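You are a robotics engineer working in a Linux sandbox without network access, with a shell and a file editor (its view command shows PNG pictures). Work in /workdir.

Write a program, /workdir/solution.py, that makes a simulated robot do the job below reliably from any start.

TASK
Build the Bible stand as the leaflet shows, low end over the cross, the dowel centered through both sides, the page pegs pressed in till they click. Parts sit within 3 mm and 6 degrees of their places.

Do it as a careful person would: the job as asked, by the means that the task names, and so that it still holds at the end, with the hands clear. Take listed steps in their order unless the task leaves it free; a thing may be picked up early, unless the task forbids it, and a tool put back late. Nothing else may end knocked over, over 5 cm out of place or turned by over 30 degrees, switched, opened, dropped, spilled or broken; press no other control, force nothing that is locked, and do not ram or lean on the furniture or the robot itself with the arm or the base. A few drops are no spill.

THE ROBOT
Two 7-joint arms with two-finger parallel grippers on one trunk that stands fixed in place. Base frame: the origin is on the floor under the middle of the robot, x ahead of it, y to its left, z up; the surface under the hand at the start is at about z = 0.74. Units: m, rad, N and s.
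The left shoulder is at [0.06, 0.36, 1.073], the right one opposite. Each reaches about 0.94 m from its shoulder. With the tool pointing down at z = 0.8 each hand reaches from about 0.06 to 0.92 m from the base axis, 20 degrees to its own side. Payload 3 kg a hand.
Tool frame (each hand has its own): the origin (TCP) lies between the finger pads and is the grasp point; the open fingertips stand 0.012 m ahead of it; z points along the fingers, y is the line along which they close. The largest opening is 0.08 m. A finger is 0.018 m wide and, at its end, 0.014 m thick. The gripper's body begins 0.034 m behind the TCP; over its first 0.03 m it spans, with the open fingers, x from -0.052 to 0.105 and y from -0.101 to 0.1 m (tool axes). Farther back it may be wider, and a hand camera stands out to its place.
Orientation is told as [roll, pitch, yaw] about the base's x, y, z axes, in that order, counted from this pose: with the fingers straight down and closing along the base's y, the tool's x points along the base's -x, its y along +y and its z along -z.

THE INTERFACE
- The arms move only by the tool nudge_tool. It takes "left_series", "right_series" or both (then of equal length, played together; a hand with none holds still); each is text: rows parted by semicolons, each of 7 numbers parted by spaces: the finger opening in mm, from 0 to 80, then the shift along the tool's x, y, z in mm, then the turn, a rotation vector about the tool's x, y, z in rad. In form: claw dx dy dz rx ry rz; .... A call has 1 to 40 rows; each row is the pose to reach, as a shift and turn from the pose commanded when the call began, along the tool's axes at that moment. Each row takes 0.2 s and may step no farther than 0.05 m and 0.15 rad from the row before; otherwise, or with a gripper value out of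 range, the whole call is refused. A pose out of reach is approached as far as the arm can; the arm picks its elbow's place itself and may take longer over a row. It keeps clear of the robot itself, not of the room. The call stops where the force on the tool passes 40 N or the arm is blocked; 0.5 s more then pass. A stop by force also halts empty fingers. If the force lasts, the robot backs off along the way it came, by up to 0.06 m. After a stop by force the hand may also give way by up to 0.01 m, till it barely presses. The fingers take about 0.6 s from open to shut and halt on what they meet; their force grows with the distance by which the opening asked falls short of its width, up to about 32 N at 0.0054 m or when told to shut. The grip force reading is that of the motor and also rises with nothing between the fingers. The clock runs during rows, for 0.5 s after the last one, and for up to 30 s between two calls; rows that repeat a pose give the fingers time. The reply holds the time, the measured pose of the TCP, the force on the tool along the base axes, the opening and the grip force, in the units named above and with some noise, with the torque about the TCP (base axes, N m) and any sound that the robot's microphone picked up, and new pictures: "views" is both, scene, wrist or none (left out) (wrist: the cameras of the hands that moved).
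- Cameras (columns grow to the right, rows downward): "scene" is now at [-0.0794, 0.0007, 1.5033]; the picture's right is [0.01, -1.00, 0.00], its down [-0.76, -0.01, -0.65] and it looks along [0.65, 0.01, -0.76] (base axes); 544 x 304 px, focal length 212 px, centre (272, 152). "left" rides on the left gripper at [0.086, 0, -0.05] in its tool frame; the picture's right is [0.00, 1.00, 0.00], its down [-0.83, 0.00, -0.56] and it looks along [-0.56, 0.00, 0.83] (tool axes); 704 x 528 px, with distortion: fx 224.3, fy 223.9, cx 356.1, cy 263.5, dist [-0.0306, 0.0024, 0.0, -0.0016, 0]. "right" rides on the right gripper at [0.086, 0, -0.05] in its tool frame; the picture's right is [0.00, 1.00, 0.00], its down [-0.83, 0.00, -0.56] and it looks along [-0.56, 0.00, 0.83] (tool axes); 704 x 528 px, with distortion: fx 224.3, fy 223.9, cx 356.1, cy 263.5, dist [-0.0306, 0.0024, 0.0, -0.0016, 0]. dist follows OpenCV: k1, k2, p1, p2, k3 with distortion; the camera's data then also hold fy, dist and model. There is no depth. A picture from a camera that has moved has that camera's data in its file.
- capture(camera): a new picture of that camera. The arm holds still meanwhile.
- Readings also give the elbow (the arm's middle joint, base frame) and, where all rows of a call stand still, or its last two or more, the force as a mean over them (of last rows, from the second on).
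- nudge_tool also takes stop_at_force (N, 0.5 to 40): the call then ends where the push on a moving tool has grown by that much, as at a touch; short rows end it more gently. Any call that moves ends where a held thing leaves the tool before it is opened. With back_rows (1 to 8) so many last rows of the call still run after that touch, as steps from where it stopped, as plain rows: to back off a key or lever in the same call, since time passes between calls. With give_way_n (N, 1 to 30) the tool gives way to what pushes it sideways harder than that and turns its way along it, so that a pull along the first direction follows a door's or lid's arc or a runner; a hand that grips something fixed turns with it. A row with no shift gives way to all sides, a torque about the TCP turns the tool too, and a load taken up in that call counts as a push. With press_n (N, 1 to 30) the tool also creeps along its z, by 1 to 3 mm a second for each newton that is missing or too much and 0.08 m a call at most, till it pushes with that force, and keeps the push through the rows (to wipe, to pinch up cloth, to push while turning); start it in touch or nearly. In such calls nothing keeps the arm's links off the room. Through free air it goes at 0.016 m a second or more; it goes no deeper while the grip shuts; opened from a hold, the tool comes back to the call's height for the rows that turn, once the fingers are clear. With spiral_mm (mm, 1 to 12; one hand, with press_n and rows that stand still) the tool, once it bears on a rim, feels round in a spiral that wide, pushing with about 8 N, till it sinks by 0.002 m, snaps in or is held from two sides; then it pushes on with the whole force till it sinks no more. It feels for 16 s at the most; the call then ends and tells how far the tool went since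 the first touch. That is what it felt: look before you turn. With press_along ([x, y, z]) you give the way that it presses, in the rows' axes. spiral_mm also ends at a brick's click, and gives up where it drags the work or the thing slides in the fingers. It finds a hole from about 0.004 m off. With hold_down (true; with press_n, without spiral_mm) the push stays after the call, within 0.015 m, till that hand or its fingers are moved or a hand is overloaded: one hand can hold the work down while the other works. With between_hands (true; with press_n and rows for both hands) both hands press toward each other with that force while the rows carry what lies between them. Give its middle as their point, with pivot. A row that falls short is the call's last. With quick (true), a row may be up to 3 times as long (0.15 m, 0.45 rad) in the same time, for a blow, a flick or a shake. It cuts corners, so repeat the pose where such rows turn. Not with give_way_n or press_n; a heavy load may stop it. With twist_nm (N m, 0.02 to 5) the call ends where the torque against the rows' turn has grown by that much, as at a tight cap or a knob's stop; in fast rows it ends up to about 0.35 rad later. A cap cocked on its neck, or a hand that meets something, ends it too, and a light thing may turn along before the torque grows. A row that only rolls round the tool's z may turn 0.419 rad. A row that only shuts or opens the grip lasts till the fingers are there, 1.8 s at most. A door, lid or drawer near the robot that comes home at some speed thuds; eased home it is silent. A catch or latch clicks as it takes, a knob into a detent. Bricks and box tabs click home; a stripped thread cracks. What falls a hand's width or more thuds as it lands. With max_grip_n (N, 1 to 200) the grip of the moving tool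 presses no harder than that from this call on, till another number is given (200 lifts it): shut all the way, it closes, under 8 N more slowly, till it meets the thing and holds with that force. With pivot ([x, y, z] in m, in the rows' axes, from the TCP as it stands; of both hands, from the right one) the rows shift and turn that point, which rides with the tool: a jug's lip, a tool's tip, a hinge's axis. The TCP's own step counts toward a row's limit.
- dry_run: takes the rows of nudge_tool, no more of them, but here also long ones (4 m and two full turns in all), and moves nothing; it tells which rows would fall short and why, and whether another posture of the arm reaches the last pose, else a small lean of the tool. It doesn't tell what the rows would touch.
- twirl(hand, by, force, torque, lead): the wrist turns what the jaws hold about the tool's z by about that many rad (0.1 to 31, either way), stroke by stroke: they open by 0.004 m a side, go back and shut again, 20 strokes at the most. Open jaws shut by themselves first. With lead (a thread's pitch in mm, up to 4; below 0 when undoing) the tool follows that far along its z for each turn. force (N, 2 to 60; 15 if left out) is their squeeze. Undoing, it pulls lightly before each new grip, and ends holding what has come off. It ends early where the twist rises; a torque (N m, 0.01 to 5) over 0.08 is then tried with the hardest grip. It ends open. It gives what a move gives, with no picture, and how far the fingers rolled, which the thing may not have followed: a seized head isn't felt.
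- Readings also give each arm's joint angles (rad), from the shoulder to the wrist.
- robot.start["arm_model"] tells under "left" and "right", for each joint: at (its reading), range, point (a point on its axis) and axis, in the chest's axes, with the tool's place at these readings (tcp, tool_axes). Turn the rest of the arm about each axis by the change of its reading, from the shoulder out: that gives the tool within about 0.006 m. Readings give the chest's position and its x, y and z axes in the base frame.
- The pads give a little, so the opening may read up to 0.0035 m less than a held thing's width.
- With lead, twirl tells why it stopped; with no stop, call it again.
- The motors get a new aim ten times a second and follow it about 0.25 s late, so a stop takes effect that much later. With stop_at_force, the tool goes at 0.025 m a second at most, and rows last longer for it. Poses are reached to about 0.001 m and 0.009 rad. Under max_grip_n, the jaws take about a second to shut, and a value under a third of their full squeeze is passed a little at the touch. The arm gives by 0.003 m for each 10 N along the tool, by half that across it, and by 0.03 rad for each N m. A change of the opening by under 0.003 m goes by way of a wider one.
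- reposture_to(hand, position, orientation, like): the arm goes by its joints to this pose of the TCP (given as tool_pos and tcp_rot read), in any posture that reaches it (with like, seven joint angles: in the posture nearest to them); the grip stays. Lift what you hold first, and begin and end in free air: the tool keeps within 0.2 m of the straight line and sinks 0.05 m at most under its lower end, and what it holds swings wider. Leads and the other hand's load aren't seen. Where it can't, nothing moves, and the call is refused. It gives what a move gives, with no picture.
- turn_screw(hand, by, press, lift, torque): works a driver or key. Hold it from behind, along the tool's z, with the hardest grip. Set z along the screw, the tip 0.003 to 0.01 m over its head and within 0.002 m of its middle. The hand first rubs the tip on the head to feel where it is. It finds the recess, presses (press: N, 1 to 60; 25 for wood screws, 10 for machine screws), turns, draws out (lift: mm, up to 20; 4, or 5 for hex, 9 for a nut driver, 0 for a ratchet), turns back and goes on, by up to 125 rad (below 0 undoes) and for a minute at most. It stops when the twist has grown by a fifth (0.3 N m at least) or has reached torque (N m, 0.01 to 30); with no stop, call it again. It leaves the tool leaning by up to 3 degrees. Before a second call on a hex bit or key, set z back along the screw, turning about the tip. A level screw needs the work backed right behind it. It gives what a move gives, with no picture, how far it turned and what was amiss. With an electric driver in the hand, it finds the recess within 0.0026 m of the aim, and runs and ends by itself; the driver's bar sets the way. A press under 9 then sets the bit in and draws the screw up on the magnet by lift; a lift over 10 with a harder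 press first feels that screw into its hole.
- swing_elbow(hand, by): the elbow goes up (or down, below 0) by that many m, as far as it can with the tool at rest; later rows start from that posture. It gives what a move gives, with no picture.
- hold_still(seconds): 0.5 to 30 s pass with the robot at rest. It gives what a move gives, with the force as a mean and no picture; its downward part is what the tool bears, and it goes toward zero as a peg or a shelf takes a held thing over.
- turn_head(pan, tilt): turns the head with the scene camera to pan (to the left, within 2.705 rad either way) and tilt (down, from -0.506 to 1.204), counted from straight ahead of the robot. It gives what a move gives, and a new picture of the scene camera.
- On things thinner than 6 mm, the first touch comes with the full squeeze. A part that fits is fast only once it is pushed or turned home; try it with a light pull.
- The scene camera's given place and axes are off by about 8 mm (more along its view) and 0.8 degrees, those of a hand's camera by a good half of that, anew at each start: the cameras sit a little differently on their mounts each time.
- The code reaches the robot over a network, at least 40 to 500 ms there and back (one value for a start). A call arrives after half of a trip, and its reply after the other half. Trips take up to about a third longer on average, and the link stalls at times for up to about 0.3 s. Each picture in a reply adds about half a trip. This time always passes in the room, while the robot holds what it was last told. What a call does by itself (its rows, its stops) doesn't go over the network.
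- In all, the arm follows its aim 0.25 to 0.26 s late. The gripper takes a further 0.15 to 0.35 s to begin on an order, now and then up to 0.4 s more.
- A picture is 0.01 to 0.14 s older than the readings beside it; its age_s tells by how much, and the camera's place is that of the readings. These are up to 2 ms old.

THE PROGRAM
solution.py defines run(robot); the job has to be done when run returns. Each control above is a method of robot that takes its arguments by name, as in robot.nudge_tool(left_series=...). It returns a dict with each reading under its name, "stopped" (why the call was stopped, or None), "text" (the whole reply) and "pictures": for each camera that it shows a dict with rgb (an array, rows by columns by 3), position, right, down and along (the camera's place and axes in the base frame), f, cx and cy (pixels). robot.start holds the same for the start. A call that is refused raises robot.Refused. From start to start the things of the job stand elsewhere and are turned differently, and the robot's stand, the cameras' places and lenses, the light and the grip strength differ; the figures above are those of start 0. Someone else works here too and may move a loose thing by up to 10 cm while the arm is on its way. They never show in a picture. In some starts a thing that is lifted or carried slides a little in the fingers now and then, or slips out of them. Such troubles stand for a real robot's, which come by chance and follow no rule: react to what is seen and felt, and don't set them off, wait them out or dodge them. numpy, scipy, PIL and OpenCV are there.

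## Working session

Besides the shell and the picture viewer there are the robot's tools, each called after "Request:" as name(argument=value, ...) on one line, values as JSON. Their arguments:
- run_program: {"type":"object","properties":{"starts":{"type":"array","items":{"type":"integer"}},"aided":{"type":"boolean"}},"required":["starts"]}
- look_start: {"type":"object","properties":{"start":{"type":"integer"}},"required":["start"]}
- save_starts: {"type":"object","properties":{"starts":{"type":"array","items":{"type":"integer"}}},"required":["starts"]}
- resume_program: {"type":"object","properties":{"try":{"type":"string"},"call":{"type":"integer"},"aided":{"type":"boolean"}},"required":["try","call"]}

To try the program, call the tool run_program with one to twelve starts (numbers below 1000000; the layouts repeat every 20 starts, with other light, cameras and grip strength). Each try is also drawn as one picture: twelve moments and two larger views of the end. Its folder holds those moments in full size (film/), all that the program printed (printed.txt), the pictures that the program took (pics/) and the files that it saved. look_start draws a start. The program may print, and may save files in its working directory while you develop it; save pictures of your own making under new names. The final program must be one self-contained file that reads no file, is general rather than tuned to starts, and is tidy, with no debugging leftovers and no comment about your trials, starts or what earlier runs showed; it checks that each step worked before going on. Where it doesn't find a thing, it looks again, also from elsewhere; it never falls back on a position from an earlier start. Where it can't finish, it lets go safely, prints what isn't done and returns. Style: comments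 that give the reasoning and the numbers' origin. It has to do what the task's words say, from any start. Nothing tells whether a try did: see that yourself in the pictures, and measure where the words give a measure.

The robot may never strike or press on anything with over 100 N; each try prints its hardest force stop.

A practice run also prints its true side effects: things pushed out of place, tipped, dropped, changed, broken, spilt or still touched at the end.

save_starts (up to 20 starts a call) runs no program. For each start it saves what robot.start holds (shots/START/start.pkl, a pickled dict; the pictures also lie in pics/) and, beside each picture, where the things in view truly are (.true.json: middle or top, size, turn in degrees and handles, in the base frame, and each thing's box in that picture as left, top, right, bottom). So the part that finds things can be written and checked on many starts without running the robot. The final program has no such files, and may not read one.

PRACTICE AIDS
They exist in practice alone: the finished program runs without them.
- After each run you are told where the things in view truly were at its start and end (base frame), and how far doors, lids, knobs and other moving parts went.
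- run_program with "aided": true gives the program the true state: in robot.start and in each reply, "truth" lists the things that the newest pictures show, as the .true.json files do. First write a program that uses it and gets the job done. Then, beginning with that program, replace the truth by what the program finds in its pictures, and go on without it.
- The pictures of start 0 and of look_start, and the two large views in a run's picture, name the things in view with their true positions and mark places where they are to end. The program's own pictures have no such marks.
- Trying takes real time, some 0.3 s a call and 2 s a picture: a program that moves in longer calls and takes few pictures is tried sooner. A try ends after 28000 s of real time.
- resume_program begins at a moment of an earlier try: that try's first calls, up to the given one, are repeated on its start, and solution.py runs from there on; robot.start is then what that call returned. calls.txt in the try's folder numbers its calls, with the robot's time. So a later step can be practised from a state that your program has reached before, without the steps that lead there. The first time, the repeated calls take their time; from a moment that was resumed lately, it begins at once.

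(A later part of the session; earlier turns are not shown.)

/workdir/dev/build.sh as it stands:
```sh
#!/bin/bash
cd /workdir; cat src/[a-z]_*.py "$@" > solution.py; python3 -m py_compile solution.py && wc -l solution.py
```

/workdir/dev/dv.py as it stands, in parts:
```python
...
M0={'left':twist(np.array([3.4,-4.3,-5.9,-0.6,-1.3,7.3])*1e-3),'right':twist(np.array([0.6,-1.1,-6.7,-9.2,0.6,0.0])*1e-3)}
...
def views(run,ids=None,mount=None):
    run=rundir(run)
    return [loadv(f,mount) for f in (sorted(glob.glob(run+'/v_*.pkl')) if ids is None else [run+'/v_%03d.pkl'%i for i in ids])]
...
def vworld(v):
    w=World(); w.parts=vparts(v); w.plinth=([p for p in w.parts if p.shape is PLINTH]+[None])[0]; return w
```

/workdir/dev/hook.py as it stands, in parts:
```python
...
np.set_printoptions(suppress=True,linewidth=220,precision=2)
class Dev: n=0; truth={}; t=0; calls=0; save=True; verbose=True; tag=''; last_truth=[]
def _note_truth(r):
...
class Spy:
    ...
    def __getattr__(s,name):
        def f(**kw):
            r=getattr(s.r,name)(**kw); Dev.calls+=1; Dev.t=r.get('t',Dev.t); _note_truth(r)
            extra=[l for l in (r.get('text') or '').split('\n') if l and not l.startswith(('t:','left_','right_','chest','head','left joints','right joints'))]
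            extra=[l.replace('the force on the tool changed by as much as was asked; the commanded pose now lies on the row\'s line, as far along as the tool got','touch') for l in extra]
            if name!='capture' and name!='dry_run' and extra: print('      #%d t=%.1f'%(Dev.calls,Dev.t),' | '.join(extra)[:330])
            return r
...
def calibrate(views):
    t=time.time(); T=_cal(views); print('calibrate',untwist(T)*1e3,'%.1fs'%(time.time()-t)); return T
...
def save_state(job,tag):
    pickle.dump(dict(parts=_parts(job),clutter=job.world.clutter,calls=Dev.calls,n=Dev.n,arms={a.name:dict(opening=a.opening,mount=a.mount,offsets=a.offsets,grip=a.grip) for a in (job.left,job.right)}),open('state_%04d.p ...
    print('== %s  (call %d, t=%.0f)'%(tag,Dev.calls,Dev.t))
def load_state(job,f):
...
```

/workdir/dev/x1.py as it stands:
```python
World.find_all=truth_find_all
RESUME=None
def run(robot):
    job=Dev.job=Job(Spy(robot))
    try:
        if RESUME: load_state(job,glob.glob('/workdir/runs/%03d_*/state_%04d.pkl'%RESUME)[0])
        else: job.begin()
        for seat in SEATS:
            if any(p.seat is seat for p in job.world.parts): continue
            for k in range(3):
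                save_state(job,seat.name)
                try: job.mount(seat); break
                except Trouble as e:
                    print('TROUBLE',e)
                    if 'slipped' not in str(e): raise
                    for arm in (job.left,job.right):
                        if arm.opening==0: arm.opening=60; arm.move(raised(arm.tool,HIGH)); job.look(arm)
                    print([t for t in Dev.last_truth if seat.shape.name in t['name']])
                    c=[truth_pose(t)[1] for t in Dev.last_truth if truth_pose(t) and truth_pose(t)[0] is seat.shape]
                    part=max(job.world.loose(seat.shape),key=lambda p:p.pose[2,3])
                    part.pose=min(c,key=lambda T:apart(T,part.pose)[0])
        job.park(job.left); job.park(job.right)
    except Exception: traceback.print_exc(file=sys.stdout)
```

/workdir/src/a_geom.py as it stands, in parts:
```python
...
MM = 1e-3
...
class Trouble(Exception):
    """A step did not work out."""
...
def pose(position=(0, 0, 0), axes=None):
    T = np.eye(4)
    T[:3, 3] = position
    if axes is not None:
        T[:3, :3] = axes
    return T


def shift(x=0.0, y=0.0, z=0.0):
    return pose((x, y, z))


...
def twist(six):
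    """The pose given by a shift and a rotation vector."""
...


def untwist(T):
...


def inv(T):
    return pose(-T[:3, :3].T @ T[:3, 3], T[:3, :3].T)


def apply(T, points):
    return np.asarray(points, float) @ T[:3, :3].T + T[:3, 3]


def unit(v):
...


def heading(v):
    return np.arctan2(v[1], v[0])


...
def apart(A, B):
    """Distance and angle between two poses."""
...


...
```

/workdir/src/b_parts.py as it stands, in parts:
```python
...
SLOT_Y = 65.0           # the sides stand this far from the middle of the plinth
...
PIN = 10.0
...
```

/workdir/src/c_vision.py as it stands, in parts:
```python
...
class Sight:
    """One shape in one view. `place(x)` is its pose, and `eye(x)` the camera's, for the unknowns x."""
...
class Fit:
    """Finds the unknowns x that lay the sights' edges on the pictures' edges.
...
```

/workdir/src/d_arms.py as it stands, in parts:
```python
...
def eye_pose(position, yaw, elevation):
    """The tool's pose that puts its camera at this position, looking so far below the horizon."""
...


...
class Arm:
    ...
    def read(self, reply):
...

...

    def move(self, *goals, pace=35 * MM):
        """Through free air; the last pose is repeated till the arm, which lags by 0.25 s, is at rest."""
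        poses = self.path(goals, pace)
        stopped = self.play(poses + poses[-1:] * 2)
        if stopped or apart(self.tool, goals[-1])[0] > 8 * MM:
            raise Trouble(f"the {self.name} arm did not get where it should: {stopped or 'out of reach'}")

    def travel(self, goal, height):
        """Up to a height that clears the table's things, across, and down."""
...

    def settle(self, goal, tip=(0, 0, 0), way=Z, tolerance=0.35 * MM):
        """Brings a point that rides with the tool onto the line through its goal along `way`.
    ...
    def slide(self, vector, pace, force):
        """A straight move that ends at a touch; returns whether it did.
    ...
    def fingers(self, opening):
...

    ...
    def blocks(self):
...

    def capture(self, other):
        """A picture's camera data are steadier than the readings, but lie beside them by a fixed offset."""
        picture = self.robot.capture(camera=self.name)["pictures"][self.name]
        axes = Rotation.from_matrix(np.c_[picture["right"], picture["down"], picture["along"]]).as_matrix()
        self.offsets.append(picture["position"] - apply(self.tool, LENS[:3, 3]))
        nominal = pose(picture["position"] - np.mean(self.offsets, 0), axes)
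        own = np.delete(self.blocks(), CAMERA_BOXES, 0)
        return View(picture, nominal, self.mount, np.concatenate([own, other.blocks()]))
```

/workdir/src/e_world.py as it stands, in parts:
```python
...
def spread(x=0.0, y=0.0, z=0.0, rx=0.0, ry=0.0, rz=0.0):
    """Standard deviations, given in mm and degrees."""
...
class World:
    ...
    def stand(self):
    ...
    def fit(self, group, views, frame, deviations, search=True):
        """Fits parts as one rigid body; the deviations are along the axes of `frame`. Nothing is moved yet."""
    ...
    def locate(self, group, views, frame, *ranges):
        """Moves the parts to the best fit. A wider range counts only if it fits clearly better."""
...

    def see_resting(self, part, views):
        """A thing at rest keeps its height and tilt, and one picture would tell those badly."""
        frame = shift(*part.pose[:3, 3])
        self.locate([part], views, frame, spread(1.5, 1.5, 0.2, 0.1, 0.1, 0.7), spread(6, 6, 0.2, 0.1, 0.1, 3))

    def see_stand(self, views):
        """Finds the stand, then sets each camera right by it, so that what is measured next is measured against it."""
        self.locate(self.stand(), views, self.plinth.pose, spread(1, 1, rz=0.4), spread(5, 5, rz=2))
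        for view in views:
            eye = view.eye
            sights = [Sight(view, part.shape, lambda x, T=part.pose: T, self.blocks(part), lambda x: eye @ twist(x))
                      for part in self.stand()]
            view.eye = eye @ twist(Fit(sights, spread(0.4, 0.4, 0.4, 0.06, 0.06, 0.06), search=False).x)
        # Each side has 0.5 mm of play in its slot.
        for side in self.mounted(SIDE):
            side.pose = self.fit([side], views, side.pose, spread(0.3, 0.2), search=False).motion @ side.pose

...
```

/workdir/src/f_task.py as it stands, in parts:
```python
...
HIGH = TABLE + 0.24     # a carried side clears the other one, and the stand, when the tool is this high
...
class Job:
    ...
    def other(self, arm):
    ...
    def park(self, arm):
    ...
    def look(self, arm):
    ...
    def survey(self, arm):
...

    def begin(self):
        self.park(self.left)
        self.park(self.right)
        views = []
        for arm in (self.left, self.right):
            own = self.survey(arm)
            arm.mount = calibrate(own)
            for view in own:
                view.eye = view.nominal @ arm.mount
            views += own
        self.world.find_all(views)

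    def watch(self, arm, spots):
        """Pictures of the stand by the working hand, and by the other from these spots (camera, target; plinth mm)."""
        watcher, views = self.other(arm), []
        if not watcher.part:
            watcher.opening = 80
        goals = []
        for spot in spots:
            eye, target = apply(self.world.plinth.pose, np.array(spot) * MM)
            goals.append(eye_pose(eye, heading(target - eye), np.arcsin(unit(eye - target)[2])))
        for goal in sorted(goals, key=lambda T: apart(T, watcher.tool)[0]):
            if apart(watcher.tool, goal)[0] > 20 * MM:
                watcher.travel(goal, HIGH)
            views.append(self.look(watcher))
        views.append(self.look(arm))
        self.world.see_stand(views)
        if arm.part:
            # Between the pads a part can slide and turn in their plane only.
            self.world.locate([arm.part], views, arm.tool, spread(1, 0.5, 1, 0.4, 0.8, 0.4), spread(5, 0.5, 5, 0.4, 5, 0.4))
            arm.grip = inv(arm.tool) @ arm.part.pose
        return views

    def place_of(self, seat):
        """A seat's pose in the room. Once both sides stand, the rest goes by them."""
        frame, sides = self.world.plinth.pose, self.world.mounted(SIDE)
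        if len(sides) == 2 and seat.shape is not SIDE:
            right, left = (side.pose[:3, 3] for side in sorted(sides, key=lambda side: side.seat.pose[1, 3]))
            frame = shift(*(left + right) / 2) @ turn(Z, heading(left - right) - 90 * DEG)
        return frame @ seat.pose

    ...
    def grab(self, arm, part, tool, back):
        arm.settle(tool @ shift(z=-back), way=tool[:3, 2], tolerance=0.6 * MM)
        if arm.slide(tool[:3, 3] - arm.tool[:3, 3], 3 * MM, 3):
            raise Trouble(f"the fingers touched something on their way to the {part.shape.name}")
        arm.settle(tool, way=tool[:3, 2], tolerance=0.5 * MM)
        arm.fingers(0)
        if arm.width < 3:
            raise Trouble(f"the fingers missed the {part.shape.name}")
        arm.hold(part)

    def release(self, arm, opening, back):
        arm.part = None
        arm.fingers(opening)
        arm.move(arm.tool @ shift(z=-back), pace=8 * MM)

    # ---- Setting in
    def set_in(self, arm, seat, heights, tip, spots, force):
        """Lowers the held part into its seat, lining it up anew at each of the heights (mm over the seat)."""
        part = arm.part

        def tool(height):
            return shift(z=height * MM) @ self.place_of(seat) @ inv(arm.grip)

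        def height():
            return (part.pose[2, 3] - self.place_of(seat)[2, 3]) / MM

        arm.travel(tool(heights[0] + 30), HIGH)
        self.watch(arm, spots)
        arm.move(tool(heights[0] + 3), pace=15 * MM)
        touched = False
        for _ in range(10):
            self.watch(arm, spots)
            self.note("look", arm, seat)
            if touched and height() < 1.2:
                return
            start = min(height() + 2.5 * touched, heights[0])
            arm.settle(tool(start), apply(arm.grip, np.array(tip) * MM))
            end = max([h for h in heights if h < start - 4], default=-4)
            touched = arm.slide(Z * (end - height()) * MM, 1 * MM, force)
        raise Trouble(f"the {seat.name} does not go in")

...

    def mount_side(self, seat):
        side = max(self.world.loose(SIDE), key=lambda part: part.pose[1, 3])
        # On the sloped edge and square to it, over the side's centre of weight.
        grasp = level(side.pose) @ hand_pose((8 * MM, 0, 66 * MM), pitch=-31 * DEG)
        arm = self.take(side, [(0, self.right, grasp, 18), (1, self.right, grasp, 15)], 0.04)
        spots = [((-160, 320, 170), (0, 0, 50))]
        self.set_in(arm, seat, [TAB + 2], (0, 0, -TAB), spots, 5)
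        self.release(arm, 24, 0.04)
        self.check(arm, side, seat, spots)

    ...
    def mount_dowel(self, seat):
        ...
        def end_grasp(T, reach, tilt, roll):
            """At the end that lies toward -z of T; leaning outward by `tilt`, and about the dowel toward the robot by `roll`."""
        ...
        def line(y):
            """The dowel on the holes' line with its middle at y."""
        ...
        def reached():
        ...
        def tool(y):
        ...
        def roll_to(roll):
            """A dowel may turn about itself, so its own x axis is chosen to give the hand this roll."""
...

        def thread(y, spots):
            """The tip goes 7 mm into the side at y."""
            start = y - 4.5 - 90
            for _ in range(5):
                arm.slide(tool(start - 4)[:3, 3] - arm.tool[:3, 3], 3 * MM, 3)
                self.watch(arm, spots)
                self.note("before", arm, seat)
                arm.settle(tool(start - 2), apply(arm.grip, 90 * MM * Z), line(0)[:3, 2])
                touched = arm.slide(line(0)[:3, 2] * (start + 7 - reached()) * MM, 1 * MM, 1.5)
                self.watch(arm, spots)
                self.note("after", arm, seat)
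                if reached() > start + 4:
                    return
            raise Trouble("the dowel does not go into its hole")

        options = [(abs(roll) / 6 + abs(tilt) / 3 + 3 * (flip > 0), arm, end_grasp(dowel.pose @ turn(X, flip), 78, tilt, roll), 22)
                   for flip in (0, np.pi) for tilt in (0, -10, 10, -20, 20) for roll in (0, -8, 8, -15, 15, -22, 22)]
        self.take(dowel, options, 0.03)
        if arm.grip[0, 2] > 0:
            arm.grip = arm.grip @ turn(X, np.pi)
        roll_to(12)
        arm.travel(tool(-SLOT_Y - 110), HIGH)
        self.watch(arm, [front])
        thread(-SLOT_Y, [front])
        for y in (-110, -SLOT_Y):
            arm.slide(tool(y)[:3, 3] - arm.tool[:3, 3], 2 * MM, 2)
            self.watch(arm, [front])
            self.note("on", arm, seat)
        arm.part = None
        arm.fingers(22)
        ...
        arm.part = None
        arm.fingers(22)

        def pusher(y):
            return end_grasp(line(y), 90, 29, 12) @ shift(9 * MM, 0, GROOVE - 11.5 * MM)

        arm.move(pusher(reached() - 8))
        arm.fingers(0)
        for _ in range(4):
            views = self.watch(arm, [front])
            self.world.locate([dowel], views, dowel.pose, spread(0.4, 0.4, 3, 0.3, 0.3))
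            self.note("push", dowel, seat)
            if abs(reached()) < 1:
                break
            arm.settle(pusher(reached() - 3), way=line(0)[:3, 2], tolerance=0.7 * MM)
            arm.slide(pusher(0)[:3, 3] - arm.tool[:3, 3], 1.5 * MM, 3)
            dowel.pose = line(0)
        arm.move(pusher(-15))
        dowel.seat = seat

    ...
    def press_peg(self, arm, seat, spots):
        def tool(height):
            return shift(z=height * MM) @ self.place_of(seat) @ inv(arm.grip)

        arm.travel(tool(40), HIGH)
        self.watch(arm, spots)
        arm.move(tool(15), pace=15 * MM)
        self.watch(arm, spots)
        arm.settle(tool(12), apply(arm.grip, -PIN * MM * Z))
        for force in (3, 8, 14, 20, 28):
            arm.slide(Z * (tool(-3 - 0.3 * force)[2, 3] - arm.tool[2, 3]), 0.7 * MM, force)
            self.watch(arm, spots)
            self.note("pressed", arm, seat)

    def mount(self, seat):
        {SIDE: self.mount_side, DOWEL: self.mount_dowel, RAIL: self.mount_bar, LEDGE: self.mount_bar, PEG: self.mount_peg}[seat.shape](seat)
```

View /workdir/dev/a.png

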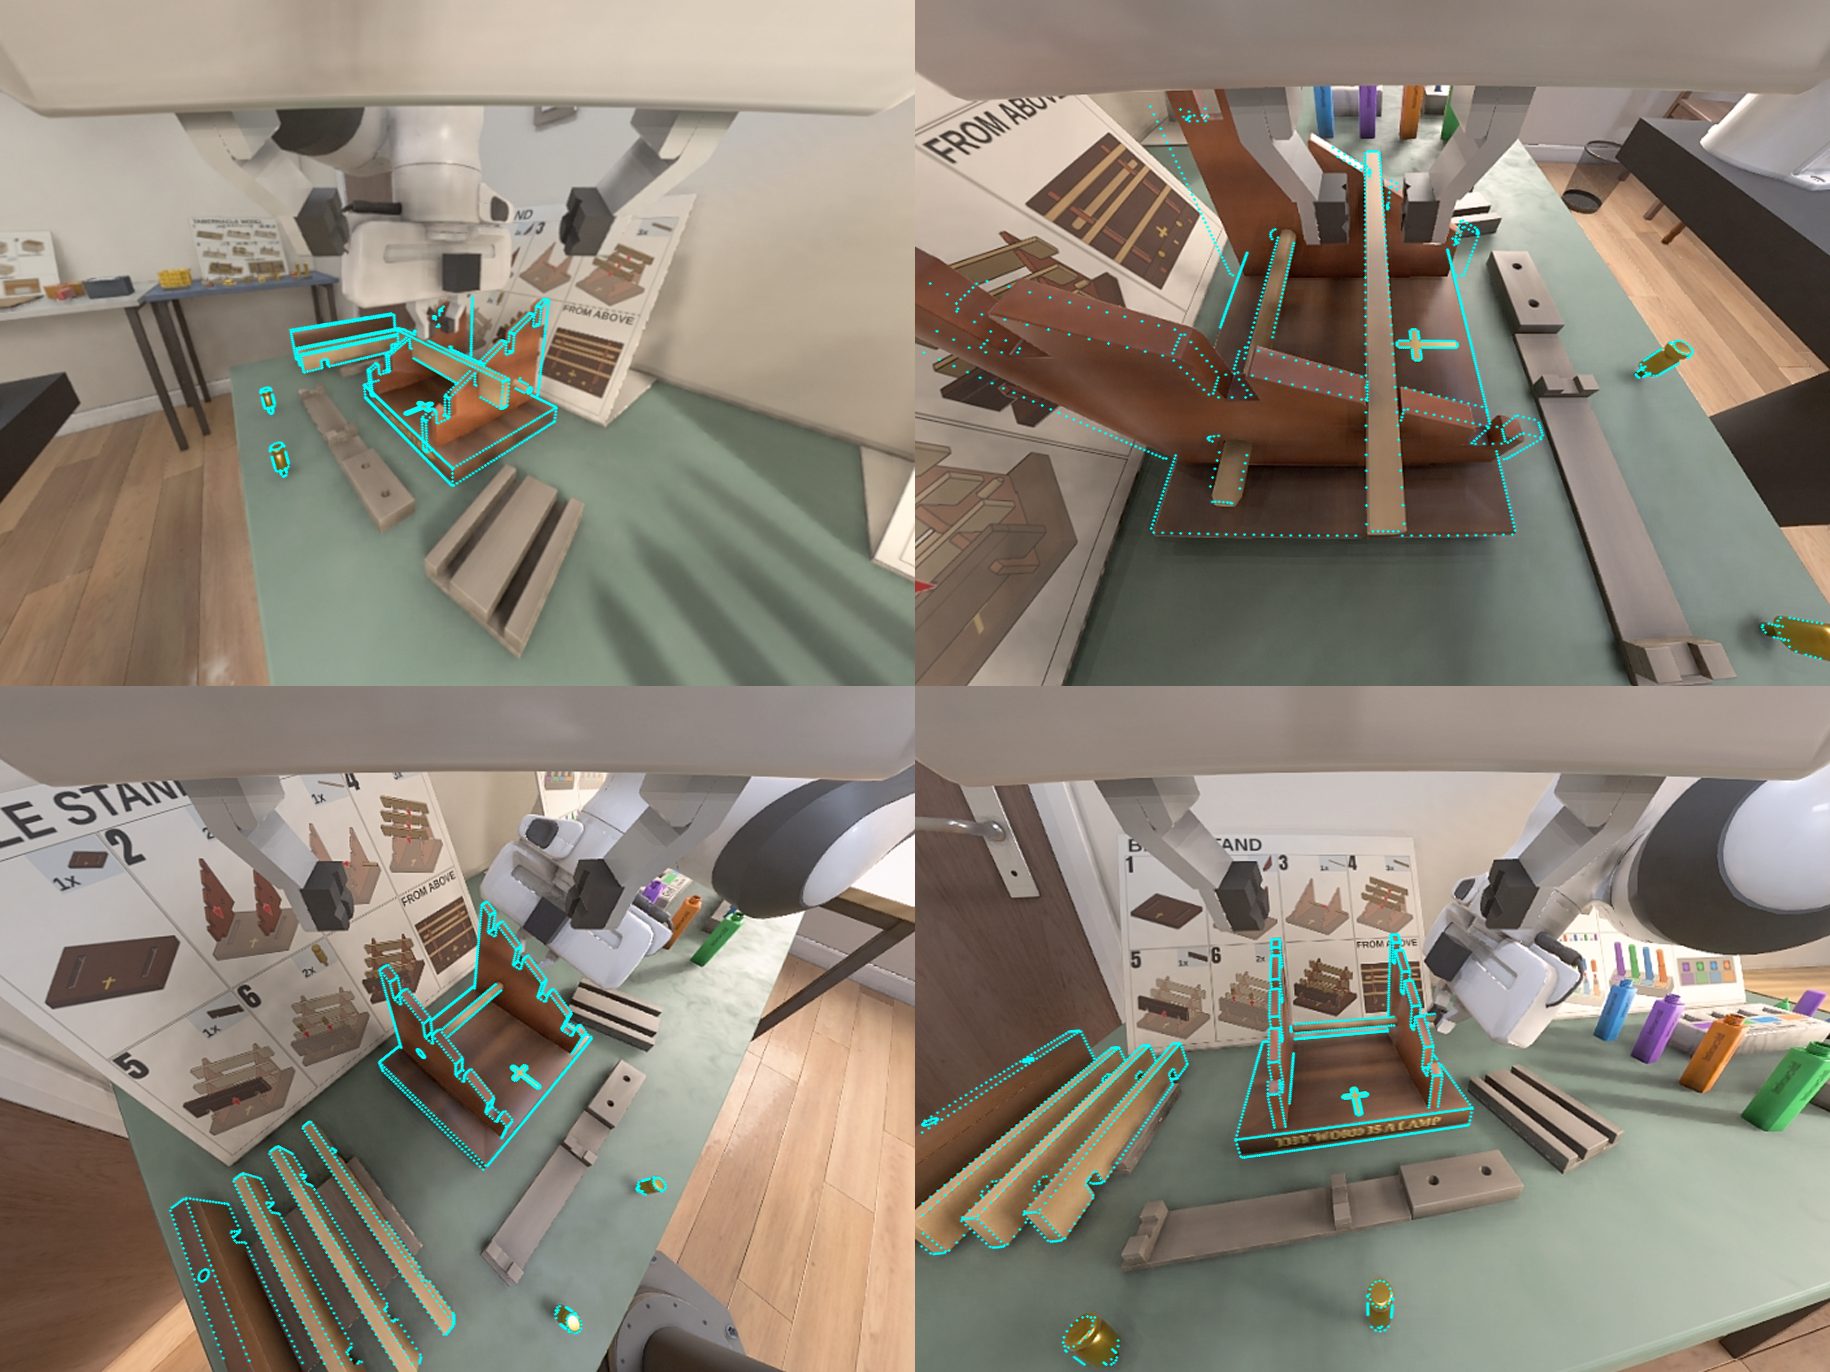

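```bash
cd /workdir && cat dev/e4.py; cut -c1-200 runs/006_start0/printed.txt | head -70; sed -n 1,40p dev/lib0.py
```

```text
def run(robot):
    b=Bot(robot); h='left'
    b.move(h,[.55,.15,.92],R0)
    def seq(name,rows):
        p0,Q0=b.pose(h); out=[]; tot=np.zeros(6)
        for r in rows:
            b.last=robot.nudge_tool(left_series='; '.join('80 '+' '.join('%.5f'%v for v in q) for q in np.atleast_2d(r)),views='none'); tot+=np.atleast_2d(r)[-1]
            p,Q=b.pose(h); out.append(np.r_[tot*[1,1,1,1e3,1e3,1e3],Q0.T@(p-p0)*1000,1000*Rot.from_matrix(Q0.T@Q).as_rotvec()])
        print(name)
        for o in out: print('   cmd',' '.join('%5.1f'%v for v in o[:6]),' got',' '.join('%5.1f'%v for v in o[6:]))
    e=np.eye(6)
    seq('zero',[e[0]*0]*4)
    seq('x',[e[0]*.2]*14+[e[0]*-.2]*14)
    seq('rz',[e[5]*.002]*12+[e[5]*-.002]*12)
    seq('z',[e[2]*2.3]*8+[e[2]*-2.3]*8)
    seq('cycle',[A([e[0]*20,e[0]*0,e[0]*0]),A([e[1]*20,e[0]*0,e[0]*0]),A([e[2]*20,e[0]*0,e[0]*0]),A([e[0]*-20,e[0]*0,e[0]*0]),A([e[3]*.1,e[0]*0,e[0]*0]),A([e[3]*-.1,e[0]*0,e[0]*0])])
move left [0.55 0.15 0.92] err [ 1.1 -2.5  1.7] [0.    0.    0.002] F [0.5, -0.3, 0.2] w 0.0802 0.1 t 1.9  
zero
   cmd   0.0   0.0   0.0   0.0   0.0   0.0  got   0.1   0.0   0.0   0.0   0.0   0.0
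   cmd   0.0   0.0   0.0   0.0   0.0   0.0  got   0.1   0.0   0.0   0.0   0.0   0.0
   cmd   0.0   0.0   0.0   0.0   0.0   0.0  got   0.1   0.0   0.0   0.0   0.0   0.0
   cmd   0.0   0.0   0.0   0.0   0.0   0.0  got   0.1   0.0   0.0   0.0   0.0   0.0
x
   cmd   0.2   0.0   0.0   0.0   0.0   0.0  got   0.5   0.8   0.4  -0.0  -2.0   0.0
   cmd   0.4   0.0   0.0   0.0   0.0   0.0  got   0.7   0.5   0.6   0.0   0.0   2.0
   cmd   0.6   0.0   0.0   0.0   0.0   0.0  got   0.6   1.6   1.6   0.0   0.0   2.0
   cmd   0.8   0.0   0.0   0.0   0.0   0.0  got   0.6   1.5   1.5   0.0   0.0   2.0
   cmd   1.0   0.0   0.0   0.0   0.0   0.0  got   1.9   1.3   1.3   0.0   0.0   2.0
   cmd   1.2   0.0   0.0   0.0   0.0   0.0  got   1.8   1.4   1.4   0.0   0.0   0.0
   cmd   1.4   0.0   0.0   0.0   0.0   0.0  got   1.7   2.5   1.6   0.0   0.0   0.0
   cmd   1.6   0.0   0.0   0.0   0.0   0.0  got   1.7   2.4   1.6   0.0   0.0   2.0
   cmd   1.8   0.0   0.0   0.0   0.0   0.0  got   2.6   2.4   1.5   0.0   0.0   0.0
   cmd   2.0   0.0   0.0   0.0   0.0   0.0  got   3.3   2.5   2.1   0.0   0.0   0.0
   cmd   2.2   0.0   0.0   0.0   0.0   0.0  got   2.4   2.4   1.5   0.0   0.0   2.0
   cmd   2.4   0.0   0.0   0.0   0.0   0.0  got   3.3   2.3   1.7   0.0   0.0   2.0
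   cmd   2.6   0.0   0.0   0.0   0.0   0.0  got   3.2   2.3   1.7   0.0   0.0   2.0
   cmd   2.8   0.0   0.0   0.0   0.0   0.0  got   3.2   2.3   1.7   0.0   0.0   2.0
   cmd   2.6   0.0   0.0   0.0   0.0   0.0  got   3.2   2.3   1.7   0.0   0.0   2.0
   cmd   2.4   0.0   0.0   0.0   0.0   0.0  got   3.2   2.4   1.7   0.0   0.0   0.0
   cmd   2.2   0.0   0.0   0.0   0.0   0.0  got   3.2   2.4   1.7   0.0   0.0   0.0
   cmd   2.0   0.0   0.0   0.0   0.0   0.0  got   3.2   2.4   1.7   0.0   0.0   0.0
   cmd   1.8   0.0   0.0   0.0   0.0   0.0  got   3.2   2.4   1.7   0.0   0.0   2.0
   cmd   1.6   0.0   0.0   0.0   0.0   0.0  got   2.2   2.5   1.5   0.0   0.0   2.0
   cmd   1.4   0.0   0.0   0.0   0.0   0.0  got   2.3   2.4   1.6   0.0   0.0   2.0
   cmd   1.2   0.0   0.0   0.0   0.0   0.0  got   2.3   2.4   1.6   0.0   0.0   2.0
   cmd   1.0   0.0   0.0   0.0   0.0   0.0  got   2.3   2.4   1.6   0.0   0.0   0.0
   cmd   0.8   0.0   0.0   0.0   0.0   0.0  got   1.0   2.6   0.6   0.0   0.0   2.0
   cmd   0.6   0.0   0.0   0.0   0.0   0.0  got   1.7   2.4   0.9   0.0   0.0   0.0
   cmd   0.4   0.0   0.0   0.0   0.0   0.0  got   1.7   2.4   0.8   0.0   0.0   0.0
   cmd   0.2   0.0   0.0   0.0   0.0   0.0  got   0.7   2.5   0.9   0.0   0.0   2.0
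   cmd   0.0   0.0   0.0   0.0   0.0   0.0  got   0.7   2.4   0.9   0.0   0.0   2.0
rz
   cmd   0.0   0.0   0.0   0.0   0.0   2.0  got   0.0   0.0   0.0   0.0   0.0   0.0
   cmd   0.0   0.0   0.0   0.0   0.0   4.0  got   0.0   0.0   0.5   0.0   0.0   9.0
   cmd   0.0   0.0   0.0   0.0   0.0   6.0  got  -0.1  -0.1   0.3   0.0   0.0   9.0
   cmd   0.0   0.0   0.0   0.0   0.0   8.0  got  -0.1  -0.1   0.4   0.0   0.0   7.0
   cmd   0.0   0.0   0.0   0.0   0.0  10.0  got  -0.1  -0.1   0.4   0.0   0.0   7.0
   cmd   0.0   0.0   0.0   0.0   0.0  12.0  got  -0.1  -0.1   0.4   0.0   0.0   7.0
   cmd   0.0   0.0   0.0   0.0   0.0  14.0  got  -0.1   0.0   0.4   0.0   0.0  16.0
   cmd   0.0   0.0   0.0   0.0   0.0  16.0  got  -0.1  -0.1   0.4   0.0   0.0  17.0
   cmd   0.0   0.0   0.0   0.0   0.0  18.0  got  -0.1  -0.1   0.3   0.0   0.0  16.0
   cmd   0.0   0.0   0.0   0.0   0.0  20.0  got  -0.3  -0.2   1.5   0.0   0.0  17.0
   cmd   0.0   0.0   0.0   0.0   0.0  22.0  got  -0.3  -0.1   1.4   0.0   0.0  26.0
   cmd   0.0   0.0   0.0   0.0   0.0  24.0  got  -0.2   0.1   0.3   0.0   0.0  24.0
   cmd   0.0   0.0   0.0   0.0   0.0  22.0  got  -0.2   0.1   0.4   0.0   0.0  24.0
   cmd   0.0   0.0   0.0   0.0   0.0  20.0  got   0.9  -0.1   0.3   0.0   0.0  24.0
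   cmd   0.0   0.0   0.0   0.0   0.0  18.0  got   0.9  -0.2   0.2   0.0   0.0  17.0
   cmd   0.0   0.0   0.0   0.0   0.0  16.0  got   0.9  -0.1   0.2   0.0   0.0  17.0
   cmd   0.0   0.0   0.0   0.0   0.0  14.0  got   0.9  -0.1   0.2   0.0   0.0  17.0
   cmd   0.0   0.0   0.0   0.0   0.0  12.0  got   0.3  -0.1  -0.4   0.0   0.0  16.0
   cmd   0.0   0.0   0.0   0.0   0.0  10.0  got   0.4  -0.3  -0.4   0.0   0.0   9.0
   cmd   0.0   0.0   0.0   0.0   0.0   8.0  got   0.6  -0.4   0.6   0.0   0.0   9.0
   cmd   0.0   0.0   0.0   0.0   0.0   6.0  got   0.7  -0.4   0.5   0.0   0.0   9.0
   cmd   0.0   0.0   0.0   0.0   0.0   4.0  got   0.7  -0.4   0.5   0.0   0.0   9.0
   cmd   0.0   0.0   0.0   0.0   0.0   2.0  got   0.7  -0.4   0.5   0.0   0.0   9.0
   cmd   0.0   0.0   0.0   0.0   0.0   0.0  got   0.7  -0.4   0.5   0.0   0.0  -2.0
z
   cmd   0.0   0.0   2.3   0.0   0.0   0.0  got  -0.3   0.2   2.3   0.0   0.0   2.0
   cmd   0.0   0.0   4.6   0.0   0.0   0.0  got  -0.3   0.3   4.8   0.0   0.0   2.0
   cmd   0.0   0.0   6.9   0.0   0.0   0.0  got  -0.2   0.1   6.9   0.0   0.0   2.0
   cmd   0.0   0.0   9.2   0.0   0.0   0.0  got  -0.5   0.1   9.3   0.0   0.0   2.0
   cmd   0.0   0.0  11.5   0.0   0.0   0.0  got  -0.3  -0.1  11.5   0.0   0.0   2.0
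   cmd   0.0   0.0  13.8   0.0   0.0   0.0  got  -0.4   1.1  14.9   0.0   0.0   0.0
   cmd   0.0   0.0  16.1   0.0   0.0   0.0  got  -0.2   1.0  17.0   0.0   0.0   2.0
   cmd   0.0   0.0  18.4   0.0   0.0   0.0  got  -0.4   0.6  19.5   0.0   0.0   2.0
   cmd   0.0   0.0  16.1   0.0   0.0   0.0  got  -0.6   0.6  16.9   0.0   0.0   2.0
import numpy as np, cv2, pickle, time
from scipy.spatial.transform import Rotation as Rot
R0=np.diag([-1.,1.,-1.])
def rpy2R(r): return Rot.from_euler('xyz',r).as_matrix()@R0
def R2rpy(R): return Rot.from_matrix(R@R0.T).as_euler('xyz')
def Rz(a): return Rot.from_rotvec([0,0,a]).as_matrix()
def Ry(a): return Rot.from_rotvec([0,a,0]).as_matrix()
def Rx(a): return Rot.from_rotvec([a,0,0]).as_matrix()
CAMP=np.array([0.086,0,-0.05]); CAMA=np.array([-0.5625,0,0.8268])
D=np.radians
A=np.array
class Bot:
    def __init__(s,robot):
        s.r=robot; s.last=robot.start; s.open={'left':80,'right':80}; s.n=0
        s.cmd={h:s.pose(h) for h in s.open}
    def pose(s,h): return np.array(s.last[h+'_tool_pos']),rpy2R(s.last[h+'_tcp_rot'])
    def rows(s,h,wps,step=0.04,rstep=0.13):
        p0,Q0=s.cmd[h]; p,Q=p0,Q0; out=[]
        for (p1,Q1,o) in wps:
            rv=Rot.from_matrix(Q.T@Q1).as_rotvec()
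            n=max(1,int(np.ceil(max(np.linalg.norm(p1-p)/step,np.linalg.norm(rv)/rstep))))
            for i in range(1,n+1):
                pi=p+(p1-p)*i/n; Qi=Q@Rot.from_rotvec(rv*i/n).as_matrix()
                out.append([o,*(Q0.T@(pi-p0)*1000),*Rot.from_matrix(Q0.T@Qi).as_rotvec()])
            p,Q=p1,Q1
        return out
    def fmt(s,rows): return '; '.join('%.1f %.2f %.2f %.2f %.4f %.4f %.4f'%tuple(r) for r in rows)
    def move(s,h,p=None,Q=None,o=None,step=0.04,rstep=0.13,hold=2,**kw):
        p0,Q0=s.cmd[h]
        p=p0 if p is None else np.array(p,float); Q=Q0 if Q is None else Q
        if o is not None: s.open[h]=o
        rows=s.rows(h,[(p,Q,s.open[h])],step,rstep)
        rows+= [rows[-1]]*hold
        s.last=s.r.nudge_tool(**{h+'_series':s.fmt(rows[:40])},views='none',**kw)
        a,B=s.pose(h)
        s.cmd[h]=(p,Q) if not s.last['stopped'] and np.linalg.norm(a-p)<0.008 else (a,B)
        extra=[l for l in s.last['text'].split('\n') if not l.startswith(('t:','left_','right_','chest','head','left joints','right joints'))]
        print('move',h,np.round(p,4),'err',np.round((a-p)*1000,1),np.round(Rot.from_matrix(B@Q.T).as_rotvec(),3),'F',s.last[h+'_wrist_force'],'w',s.last[h+'_gripper_width'],s.last[h+'_gripper_force'],'t',s.last['t'],s.last['stopped'] or '',extra or '')
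        return s.last
    def rel(s,h,d,**kw): return s.move(h,s.cmd[h][0]+np.array(d),**kw)
```

```bash
cd /workdir && python3 - <<'E'
s=open('src/a_geom.py').read()
s=s.replace('''def inv(T):
    return pose(-T[:3, :3].T @ T[:3, 3], T[:3, :3].T)


''','')
s=s.replace("import numpy as np\n","import numpy as np\nfrom numpy.linalg import inv\n",1)
open('src/a_geom.py','w').write(s)
E
cat > dev/t11.py <<'E'
from dv import *
import time
for run in (10,7):
    V=views(run,range(1,15)); w=vworld(views(10,[15])[0])
    mounts={}
    for h in ('left','right'):
        own=[v for v in V if v.hand==h]; mounts[h]=calibrate(own)
        for v in own: v.eye=v.nominal@mounts[h]
        print(h,(untwist(mounts[h])-untwist(M0[h]))*1e3)
    for it in range(4):
        t=time.time()
        for p in w.parts: p.pose=w.fit([p],V,shift(*p.pose[:3,3]),spread(1,1,rz=.5),search=False).motion@p.pose
        t1=time.time()
        for h in mounts:
            own=[v for v in V if v.hand==h]; m=mounts[h]
            sights=[Sight(v,p.shape,lambda x,T=p.pose:T,w.blocks(p),lambda x,v=v:v.nominal@m@twist(x)) for v in own for p in w.parts]
            f=Fit(sights,spread(1,1,1,.15,.15,.15),search=False); mounts[h]=m@twist(f.x)
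            for v in own: v.eye=v.nominal@mounts[h]
            print(it,h,(untwist(mounts[h])-untwist(M0[h]))*1e3,'sup %.3f'%f.support,f.error*1e3)
        print('  t %.1f %.1f'%(t1-t,time.time()-t1),w.plinth.pose[:3,3]*1e3)
E
python3 dev/t11.py
```

```text
left [ 0.05 -0.08 -0.43  0.07 -0.29  0.07]
right [ 0.14 -0.2  -1.12 -0.95 -0.04 -2.35]
0 left [ 0.29 -0.31 -0.35 -0.89 -0.52  0.01] sup 0.744 [0.07 0.08 0.04 0.22 0.16 0.11]
0 right [ 0.29 -0.1  -0.55  0.25 -0.58 -1.28] sup 0.704 [0.06 0.07 0.05 0.17 0.16 0.12]
  t 1.3 1.9 [635.3   -6.88 761.2 ]
1 left [ 0.21 -0.29 -0.33 -0.96 -0.39  0.27] sup 0.752 [0.07 0.08 0.04 0.22 0.16 0.11]
1 right [ 0.25 -0.07 -0.4   0.27 -0.48 -0.98] sup 0.707 [0.06 0.07 0.05 0.17 0.16 0.12]
  t 1.7 1.7 [635.27  -7.07 761.2 ]
2 left [ 0.16 -0.25 -0.31 -0.92 -0.36  0.4 ] sup 0.755 [0.07 0.08 0.04 0.22 0.16 0.11]
2 right [ 0.24 -0.06 -0.34  0.28 -0.47 -0.84] sup 0.708 [0.06 0.07 0.05 0.17 0.16 0.12]
  t 1.3 1.4 [635.27  -7.13 761.2 ]
3 left [ 0.13 -0.22 -0.29 -0.89 -0.35  0.47] sup 0.756 [0.07 0.08 0.04 0.22 0.16 0.11]
3 right [ 0.24 -0.05 -0.3   0.28 -0.47 -0.77] sup 0.707 [0.06 0.07 0.05 0.17 0.16 0.12]
  t 1.4 1.3 [635.27  -7.17 761.2 ]
left [-0.2   0.27 -0.61  0.83  0.07 -0.52]
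right [-0.03 -0.4  -0.07 -0.48  0.06 -1.14]
0 left [ 0.08 -0.17 -0.23 -0.58 -0.29 -0.26] sup 0.759 [0.07 0.08 0.04 0.22 0.16 0.11]
0 right [ 0.07  0.14 -0.16  0.85 -0.61 -1.23] sup 0.710 [0.06 0.07 0.05 0.17 0.16 0.12]
  t 1.8 2.6 [635.33  -7.22 761.2 ]
1 left [ 0.1  -0.13 -0.2  -0.51 -0.33 -0.12] sup 0.760 [0.07 0.08 0.04 0.22 0.16 0.11]
1 right [ 0.09  0.16 -0.14  0.9  -0.64 -1.08] sup 0.710 [0.06 0.07 0.05 0.17 0.16 0.12]
  t 2.2 2.8 [635.3   -7.24 761.2 ]
2 left [ 0.11 -0.1  -0.19 -0.47 -0.36 -0.05] sup 0.761 [0.07 0.08 0.04 0.22 0.16 0.11]
2 right [ 0.1   0.17 -0.13  0.9  -0.66 -1.01] sup 0.710 [0.06 0.07 0.05 0.17 0.16 0.12]
  t 1.9 2.3 [635.3   -7.25 761.2 ]
3 left [ 0.1  -0.09 -0.18 -0.45 -0.35 -0.03] sup 0.761 [0.07 0.08 0.04 0.22 0.16 0.11]
3 right [ 0.11  0.17 -0.12  0.89 -0.67 -0.99] sup 0.710 [0.06 0.07 0.05 0.17 0.16 0.12]
  t 2.5 2.0 [635.3   -7.26 761.2 ]
```

```bash
cd /workdir && python3 - <<'E'
s=open('src/f_task.py').read()
def rep(a,b,n=1):
    global s
    assert s.count(a)>=1,a
    s=s.replace(a,b) if n==0 else s.replace(a,b,n)
def between(a,b,new):
    global s
    i=s.index(a); j=s.index(b,i); s=s[:i]+new+s[j:]
between("    def begin(self):","    def place_of",'''    def begin(self):
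        self.park(self.left)
        self.park(self.right)
        views = {arm: self.survey(arm) for arm in (self.left, self.right)}
        for arm in views:
            arm.remount(calibrate(views[arm]), views[arm])
        both = views[self.left] + views[self.right]
        self.world.find_all(both)
        # The parts' known sizes and heights then take the cameras' errors from 1 mm down to 0.3 mm.
        for _ in range(2):
            for arm in views:
                arm.remount(arm.mount @ self.world.camera_error(views[arm], self.world.parts, 1.0), views[arm])
            for part in self.world.parts:
                part.pose = self.world.fit([part], both, shift(*part.pose[:3, 3]), spread(1, 1, rz=0.5), False).motion @ part.pose

    def watch(self, arm, spots, own=True):
        """Pictures of the stand by the working hand, and by the other from these spots (camera, target; plinth mm)."""
        watcher, views = self.other(arm), []
        if not watcher.part:
            watcher.opening = 80
        goals = []
        for spot in spots:
            eye, target = apply(self.world.plinth.pose, np.array(spot) * MM)
            goals.append(eye_pose(eye, heading(target - eye), np.arcsin(unit(eye - target)[2])))
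        for goal in sorted(goals, key=lambda T: apart(T, watcher.tool)[0]):
            if apart(watcher.tool, goal)[0] > 20 * MM:
                watcher.travel(goal, HIGH)
            views.append(self.look(watcher))
        if own:
            views.append(self.look(arm))
        self.world.see_stand(views)
        if arm.part:
            # Between the pads a part can slide and turn in their plane only.
            self.world.locate([arm.part], views, arm.tool, spread(1, 0.3, 1, 0.3, 0.8, 0.3), spread(5, 0.3, 5, 0.3, 5, 0.3))
            arm.grip = inv(arm.tool) @ arm.part.pose
        return views

''')
between("        arm.travel(tool(heights[0] + 30), HIGH)\n        self.watch(arm, spots)\n        arm.move(tool(heights[0] + 3)","    def mount_side",'''        arm.travel(tool(heights[0] + 25), HIGH)
        self.watch(arm, spots)
        for _ in range(5):
            start = min(height() + 2.5, heights[0])
            stops = [start] + [h for h in heights if h < start - 4] + [-4]
            for above, below in zip(stops, stops[1:]):
                arm.settle(tool(above), apply(arm.grip, np.array(tip) * MM))
                if arm.slide(Z * (below - height()) * MM, 1.5 * MM, force):
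                    break
            self.watch(arm, spots)
            self.note("look", arm, seat)
            if height() < 1.5:
                return
        raise Trouble(f"the {seat.name} does not go in")

    def check(self, arm, part, seat, spots):
        """After letting go: the part must be seen in its seat."""
        views = self.watch(arm, spots, own=False)
        part.pose = self.place_of(seat)
        self.world.locate([part], views, part.pose, spread(0.5, 0.5, 1, 0.4, 0.4, 0.4))
        self.note("free", part, seat)
        part.pose, part.seat = self.place_of(seat), seat

''')
between("        def thread(y, spots):","        options = [(abs(roll) / 6",'''        def thread(y, end, spots, own):
            """Into the side at y, till the dowel's middle is at `end`."""
            start = y - 4.5 - 90
            for _ in range(5):
                self.watch(arm, spots, own)
                self.note("look", arm, seat)
                if reached() > end - 2.5:
                    return
                if reached() < start + 3:
                    arm.settle(tool(start - 2), apply(arm.grip, 60 * MM * Z), line(0)[:3, 2], 0.5 * MM)
                    if arm.slide(line(0)[:3, 2] * (start + 7 - reached()) * MM, 1.5 * MM, 4):
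                        continue
                if reached() < end - 2:
                    arm.slide(tool(end)[:3, 3] - arm.tool[:3, 3], 4 * MM, 4)
            raise Trouble("the dowel does not go into its hole")

''')
between("        arm.travel(tool(-SLOT_Y - 110), HIGH)","        arm.part = None\n        arm.fingers(22)\n\n        def pusher",'''        arm.travel(tool(-SLOT_Y - 105), HIGH)
        thread(-SLOT_Y, -SLOT_Y, [front], True)
        arm.part = None
        arm.fingers(22)
        dowel.pose = line(reached())
        grasp = end_grasp(dowel.pose, 82, 27, 12)
        arm.move(grasp)
        self.grab(arm, dowel, grasp, 0)
        roll_to(12)
        arm.slide(tool(-36)[:3, 3] - arm.tool[:3, 3], 4 * MM, 4)
        thread(SLOT_Y, -22.5, [front, above], False)
''')
between("        for _ in range(4):\n            views = self.watch(arm, [front])","        arm.move(pusher(-15))",'''        for _ in range(4):
            arm.settle(pusher(reached() - 4), way=line(0)[:3, 2], tolerance=0.7 * MM)
            arm.slide(pusher(-0.5)[:3, 3] - arm.tool[:3, 3], 3 * MM, 3)
            dowel.pose = line(0)
            views = self.watch(arm, [front], own=False)
            self.world.locate([dowel], views, dowel.pose, spread(0.4, 0.4, 3, 0.3, 0.3))
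            self.note("push", dowel, seat)
            if reached() > -1.2:
                break
''')
between("        arm.travel(tool(40), HIGH)","    def mount(self",'''        arm.travel(tool(35), HIGH)
        self.watch(arm, spots)
        arm.settle(tool(12), apply(arm.grip, -PIN * MM * Z))
        for force in (3, 8, 14, 22):
            arm.slide(Z * (tool(-3 - 0.3 * force)[2, 3] - arm.tool[2, 3]), 1 * MM, force)
            self.note("pressed", arm, seat)
        self.watch(arm, spots)
        self.note("pressed", arm, seat)

''')
rep('''        arm.settle(tool @ shift(z=-back), way=tool[:3, 2], tolerance=0.6 * MM)
        if arm.slide(tool[:3, 3] - arm.tool[:3, 3], 3 * MM, 3):
            raise Trouble(f"the fingers touched something on their way to the {part.shape.name}")
''','''        if back:
            arm.settle(tool @ shift(z=-back), way=tool[:3, 2], tolerance=0.6 * MM)
            if arm.slide(tool[:3, 3] - arm.tool[:3, 3], 4 * MM, 3):
                raise Trouble(f"the fingers touched something on their way to the {part.shape.name}")
''')
open('src/f_task.py','w').write(s)

s=open('src/e_world.py').read()
between("        for view in views:\n            eye = view.eye","        # Each side has",'''        for view in views:
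            view.eye = view.eye @ self.camera_error([view], self.stand(), 0.3)
''')
rep("    def see_resting(self",'''    def camera_error(self, views, parts, far):
        """The change of camera, common to the views, that fits them to the parts; about `far` mm at most."""
        sights = [Sight(view, part.shape, lambda x, T=part.pose: T, self.blocks(part), lambda x, T=view.eye: T @ twist(x))
                  for view in views for part in parts]
        return twist(Fit(sights, far * spread(1, 1, 1, 0.15, 0.15, 0.15), search=False).x)

    def see_resting(self''')
open('src/e_world.py','w').write(s)

s=open('src/d_arms.py').read()
rep("    def capture(self",'''    def remount(self, mount, views):
        self.mount = mount
        for view in views:
            view.eye = view.nominal @ mount

    def capture(self''')
rep("def move(self, *goals, pace=35 * MM)","def move(self, *goals, pace=45 * MM)")
open('src/d_arms.py','w').write(s)

s=open('dev/hook.py').read()
rep("r=getattr(s.r,name)(**kw); Dev.calls+=1;","w0=time.time(); t0=Dev.t; r=getattr(s.r,name)(**kw); c=Dev.cost.setdefault(name,[0,0,0]); c[0]+=1; c[1]+=time.time()-w0; c[2]+=r.get('t',t0)-t0; Dev.calls+=1;")
rep("class Dev: n=0;","class Dev: cost={}; w0=time.time(); n=0;")
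rep("print('== %s  (call %d, t=%.0f)'%(tag,Dev.calls,Dev.t))","print('== %s  (call %d, t=%.0f) wall %.0f cpu %.0f'%(tag,Dev.calls,Dev.t,time.time()-Dev.w0,time.process_time()),{k:'%d %.0fs real %.0fs robot'%tuple(v) for k,v in Dev.cost.items()})")
open('dev/hook.py','w').write(s)
E
dev/build.sh dev/hook.py dev/x1.py
```

```text
1177 solution.py
```

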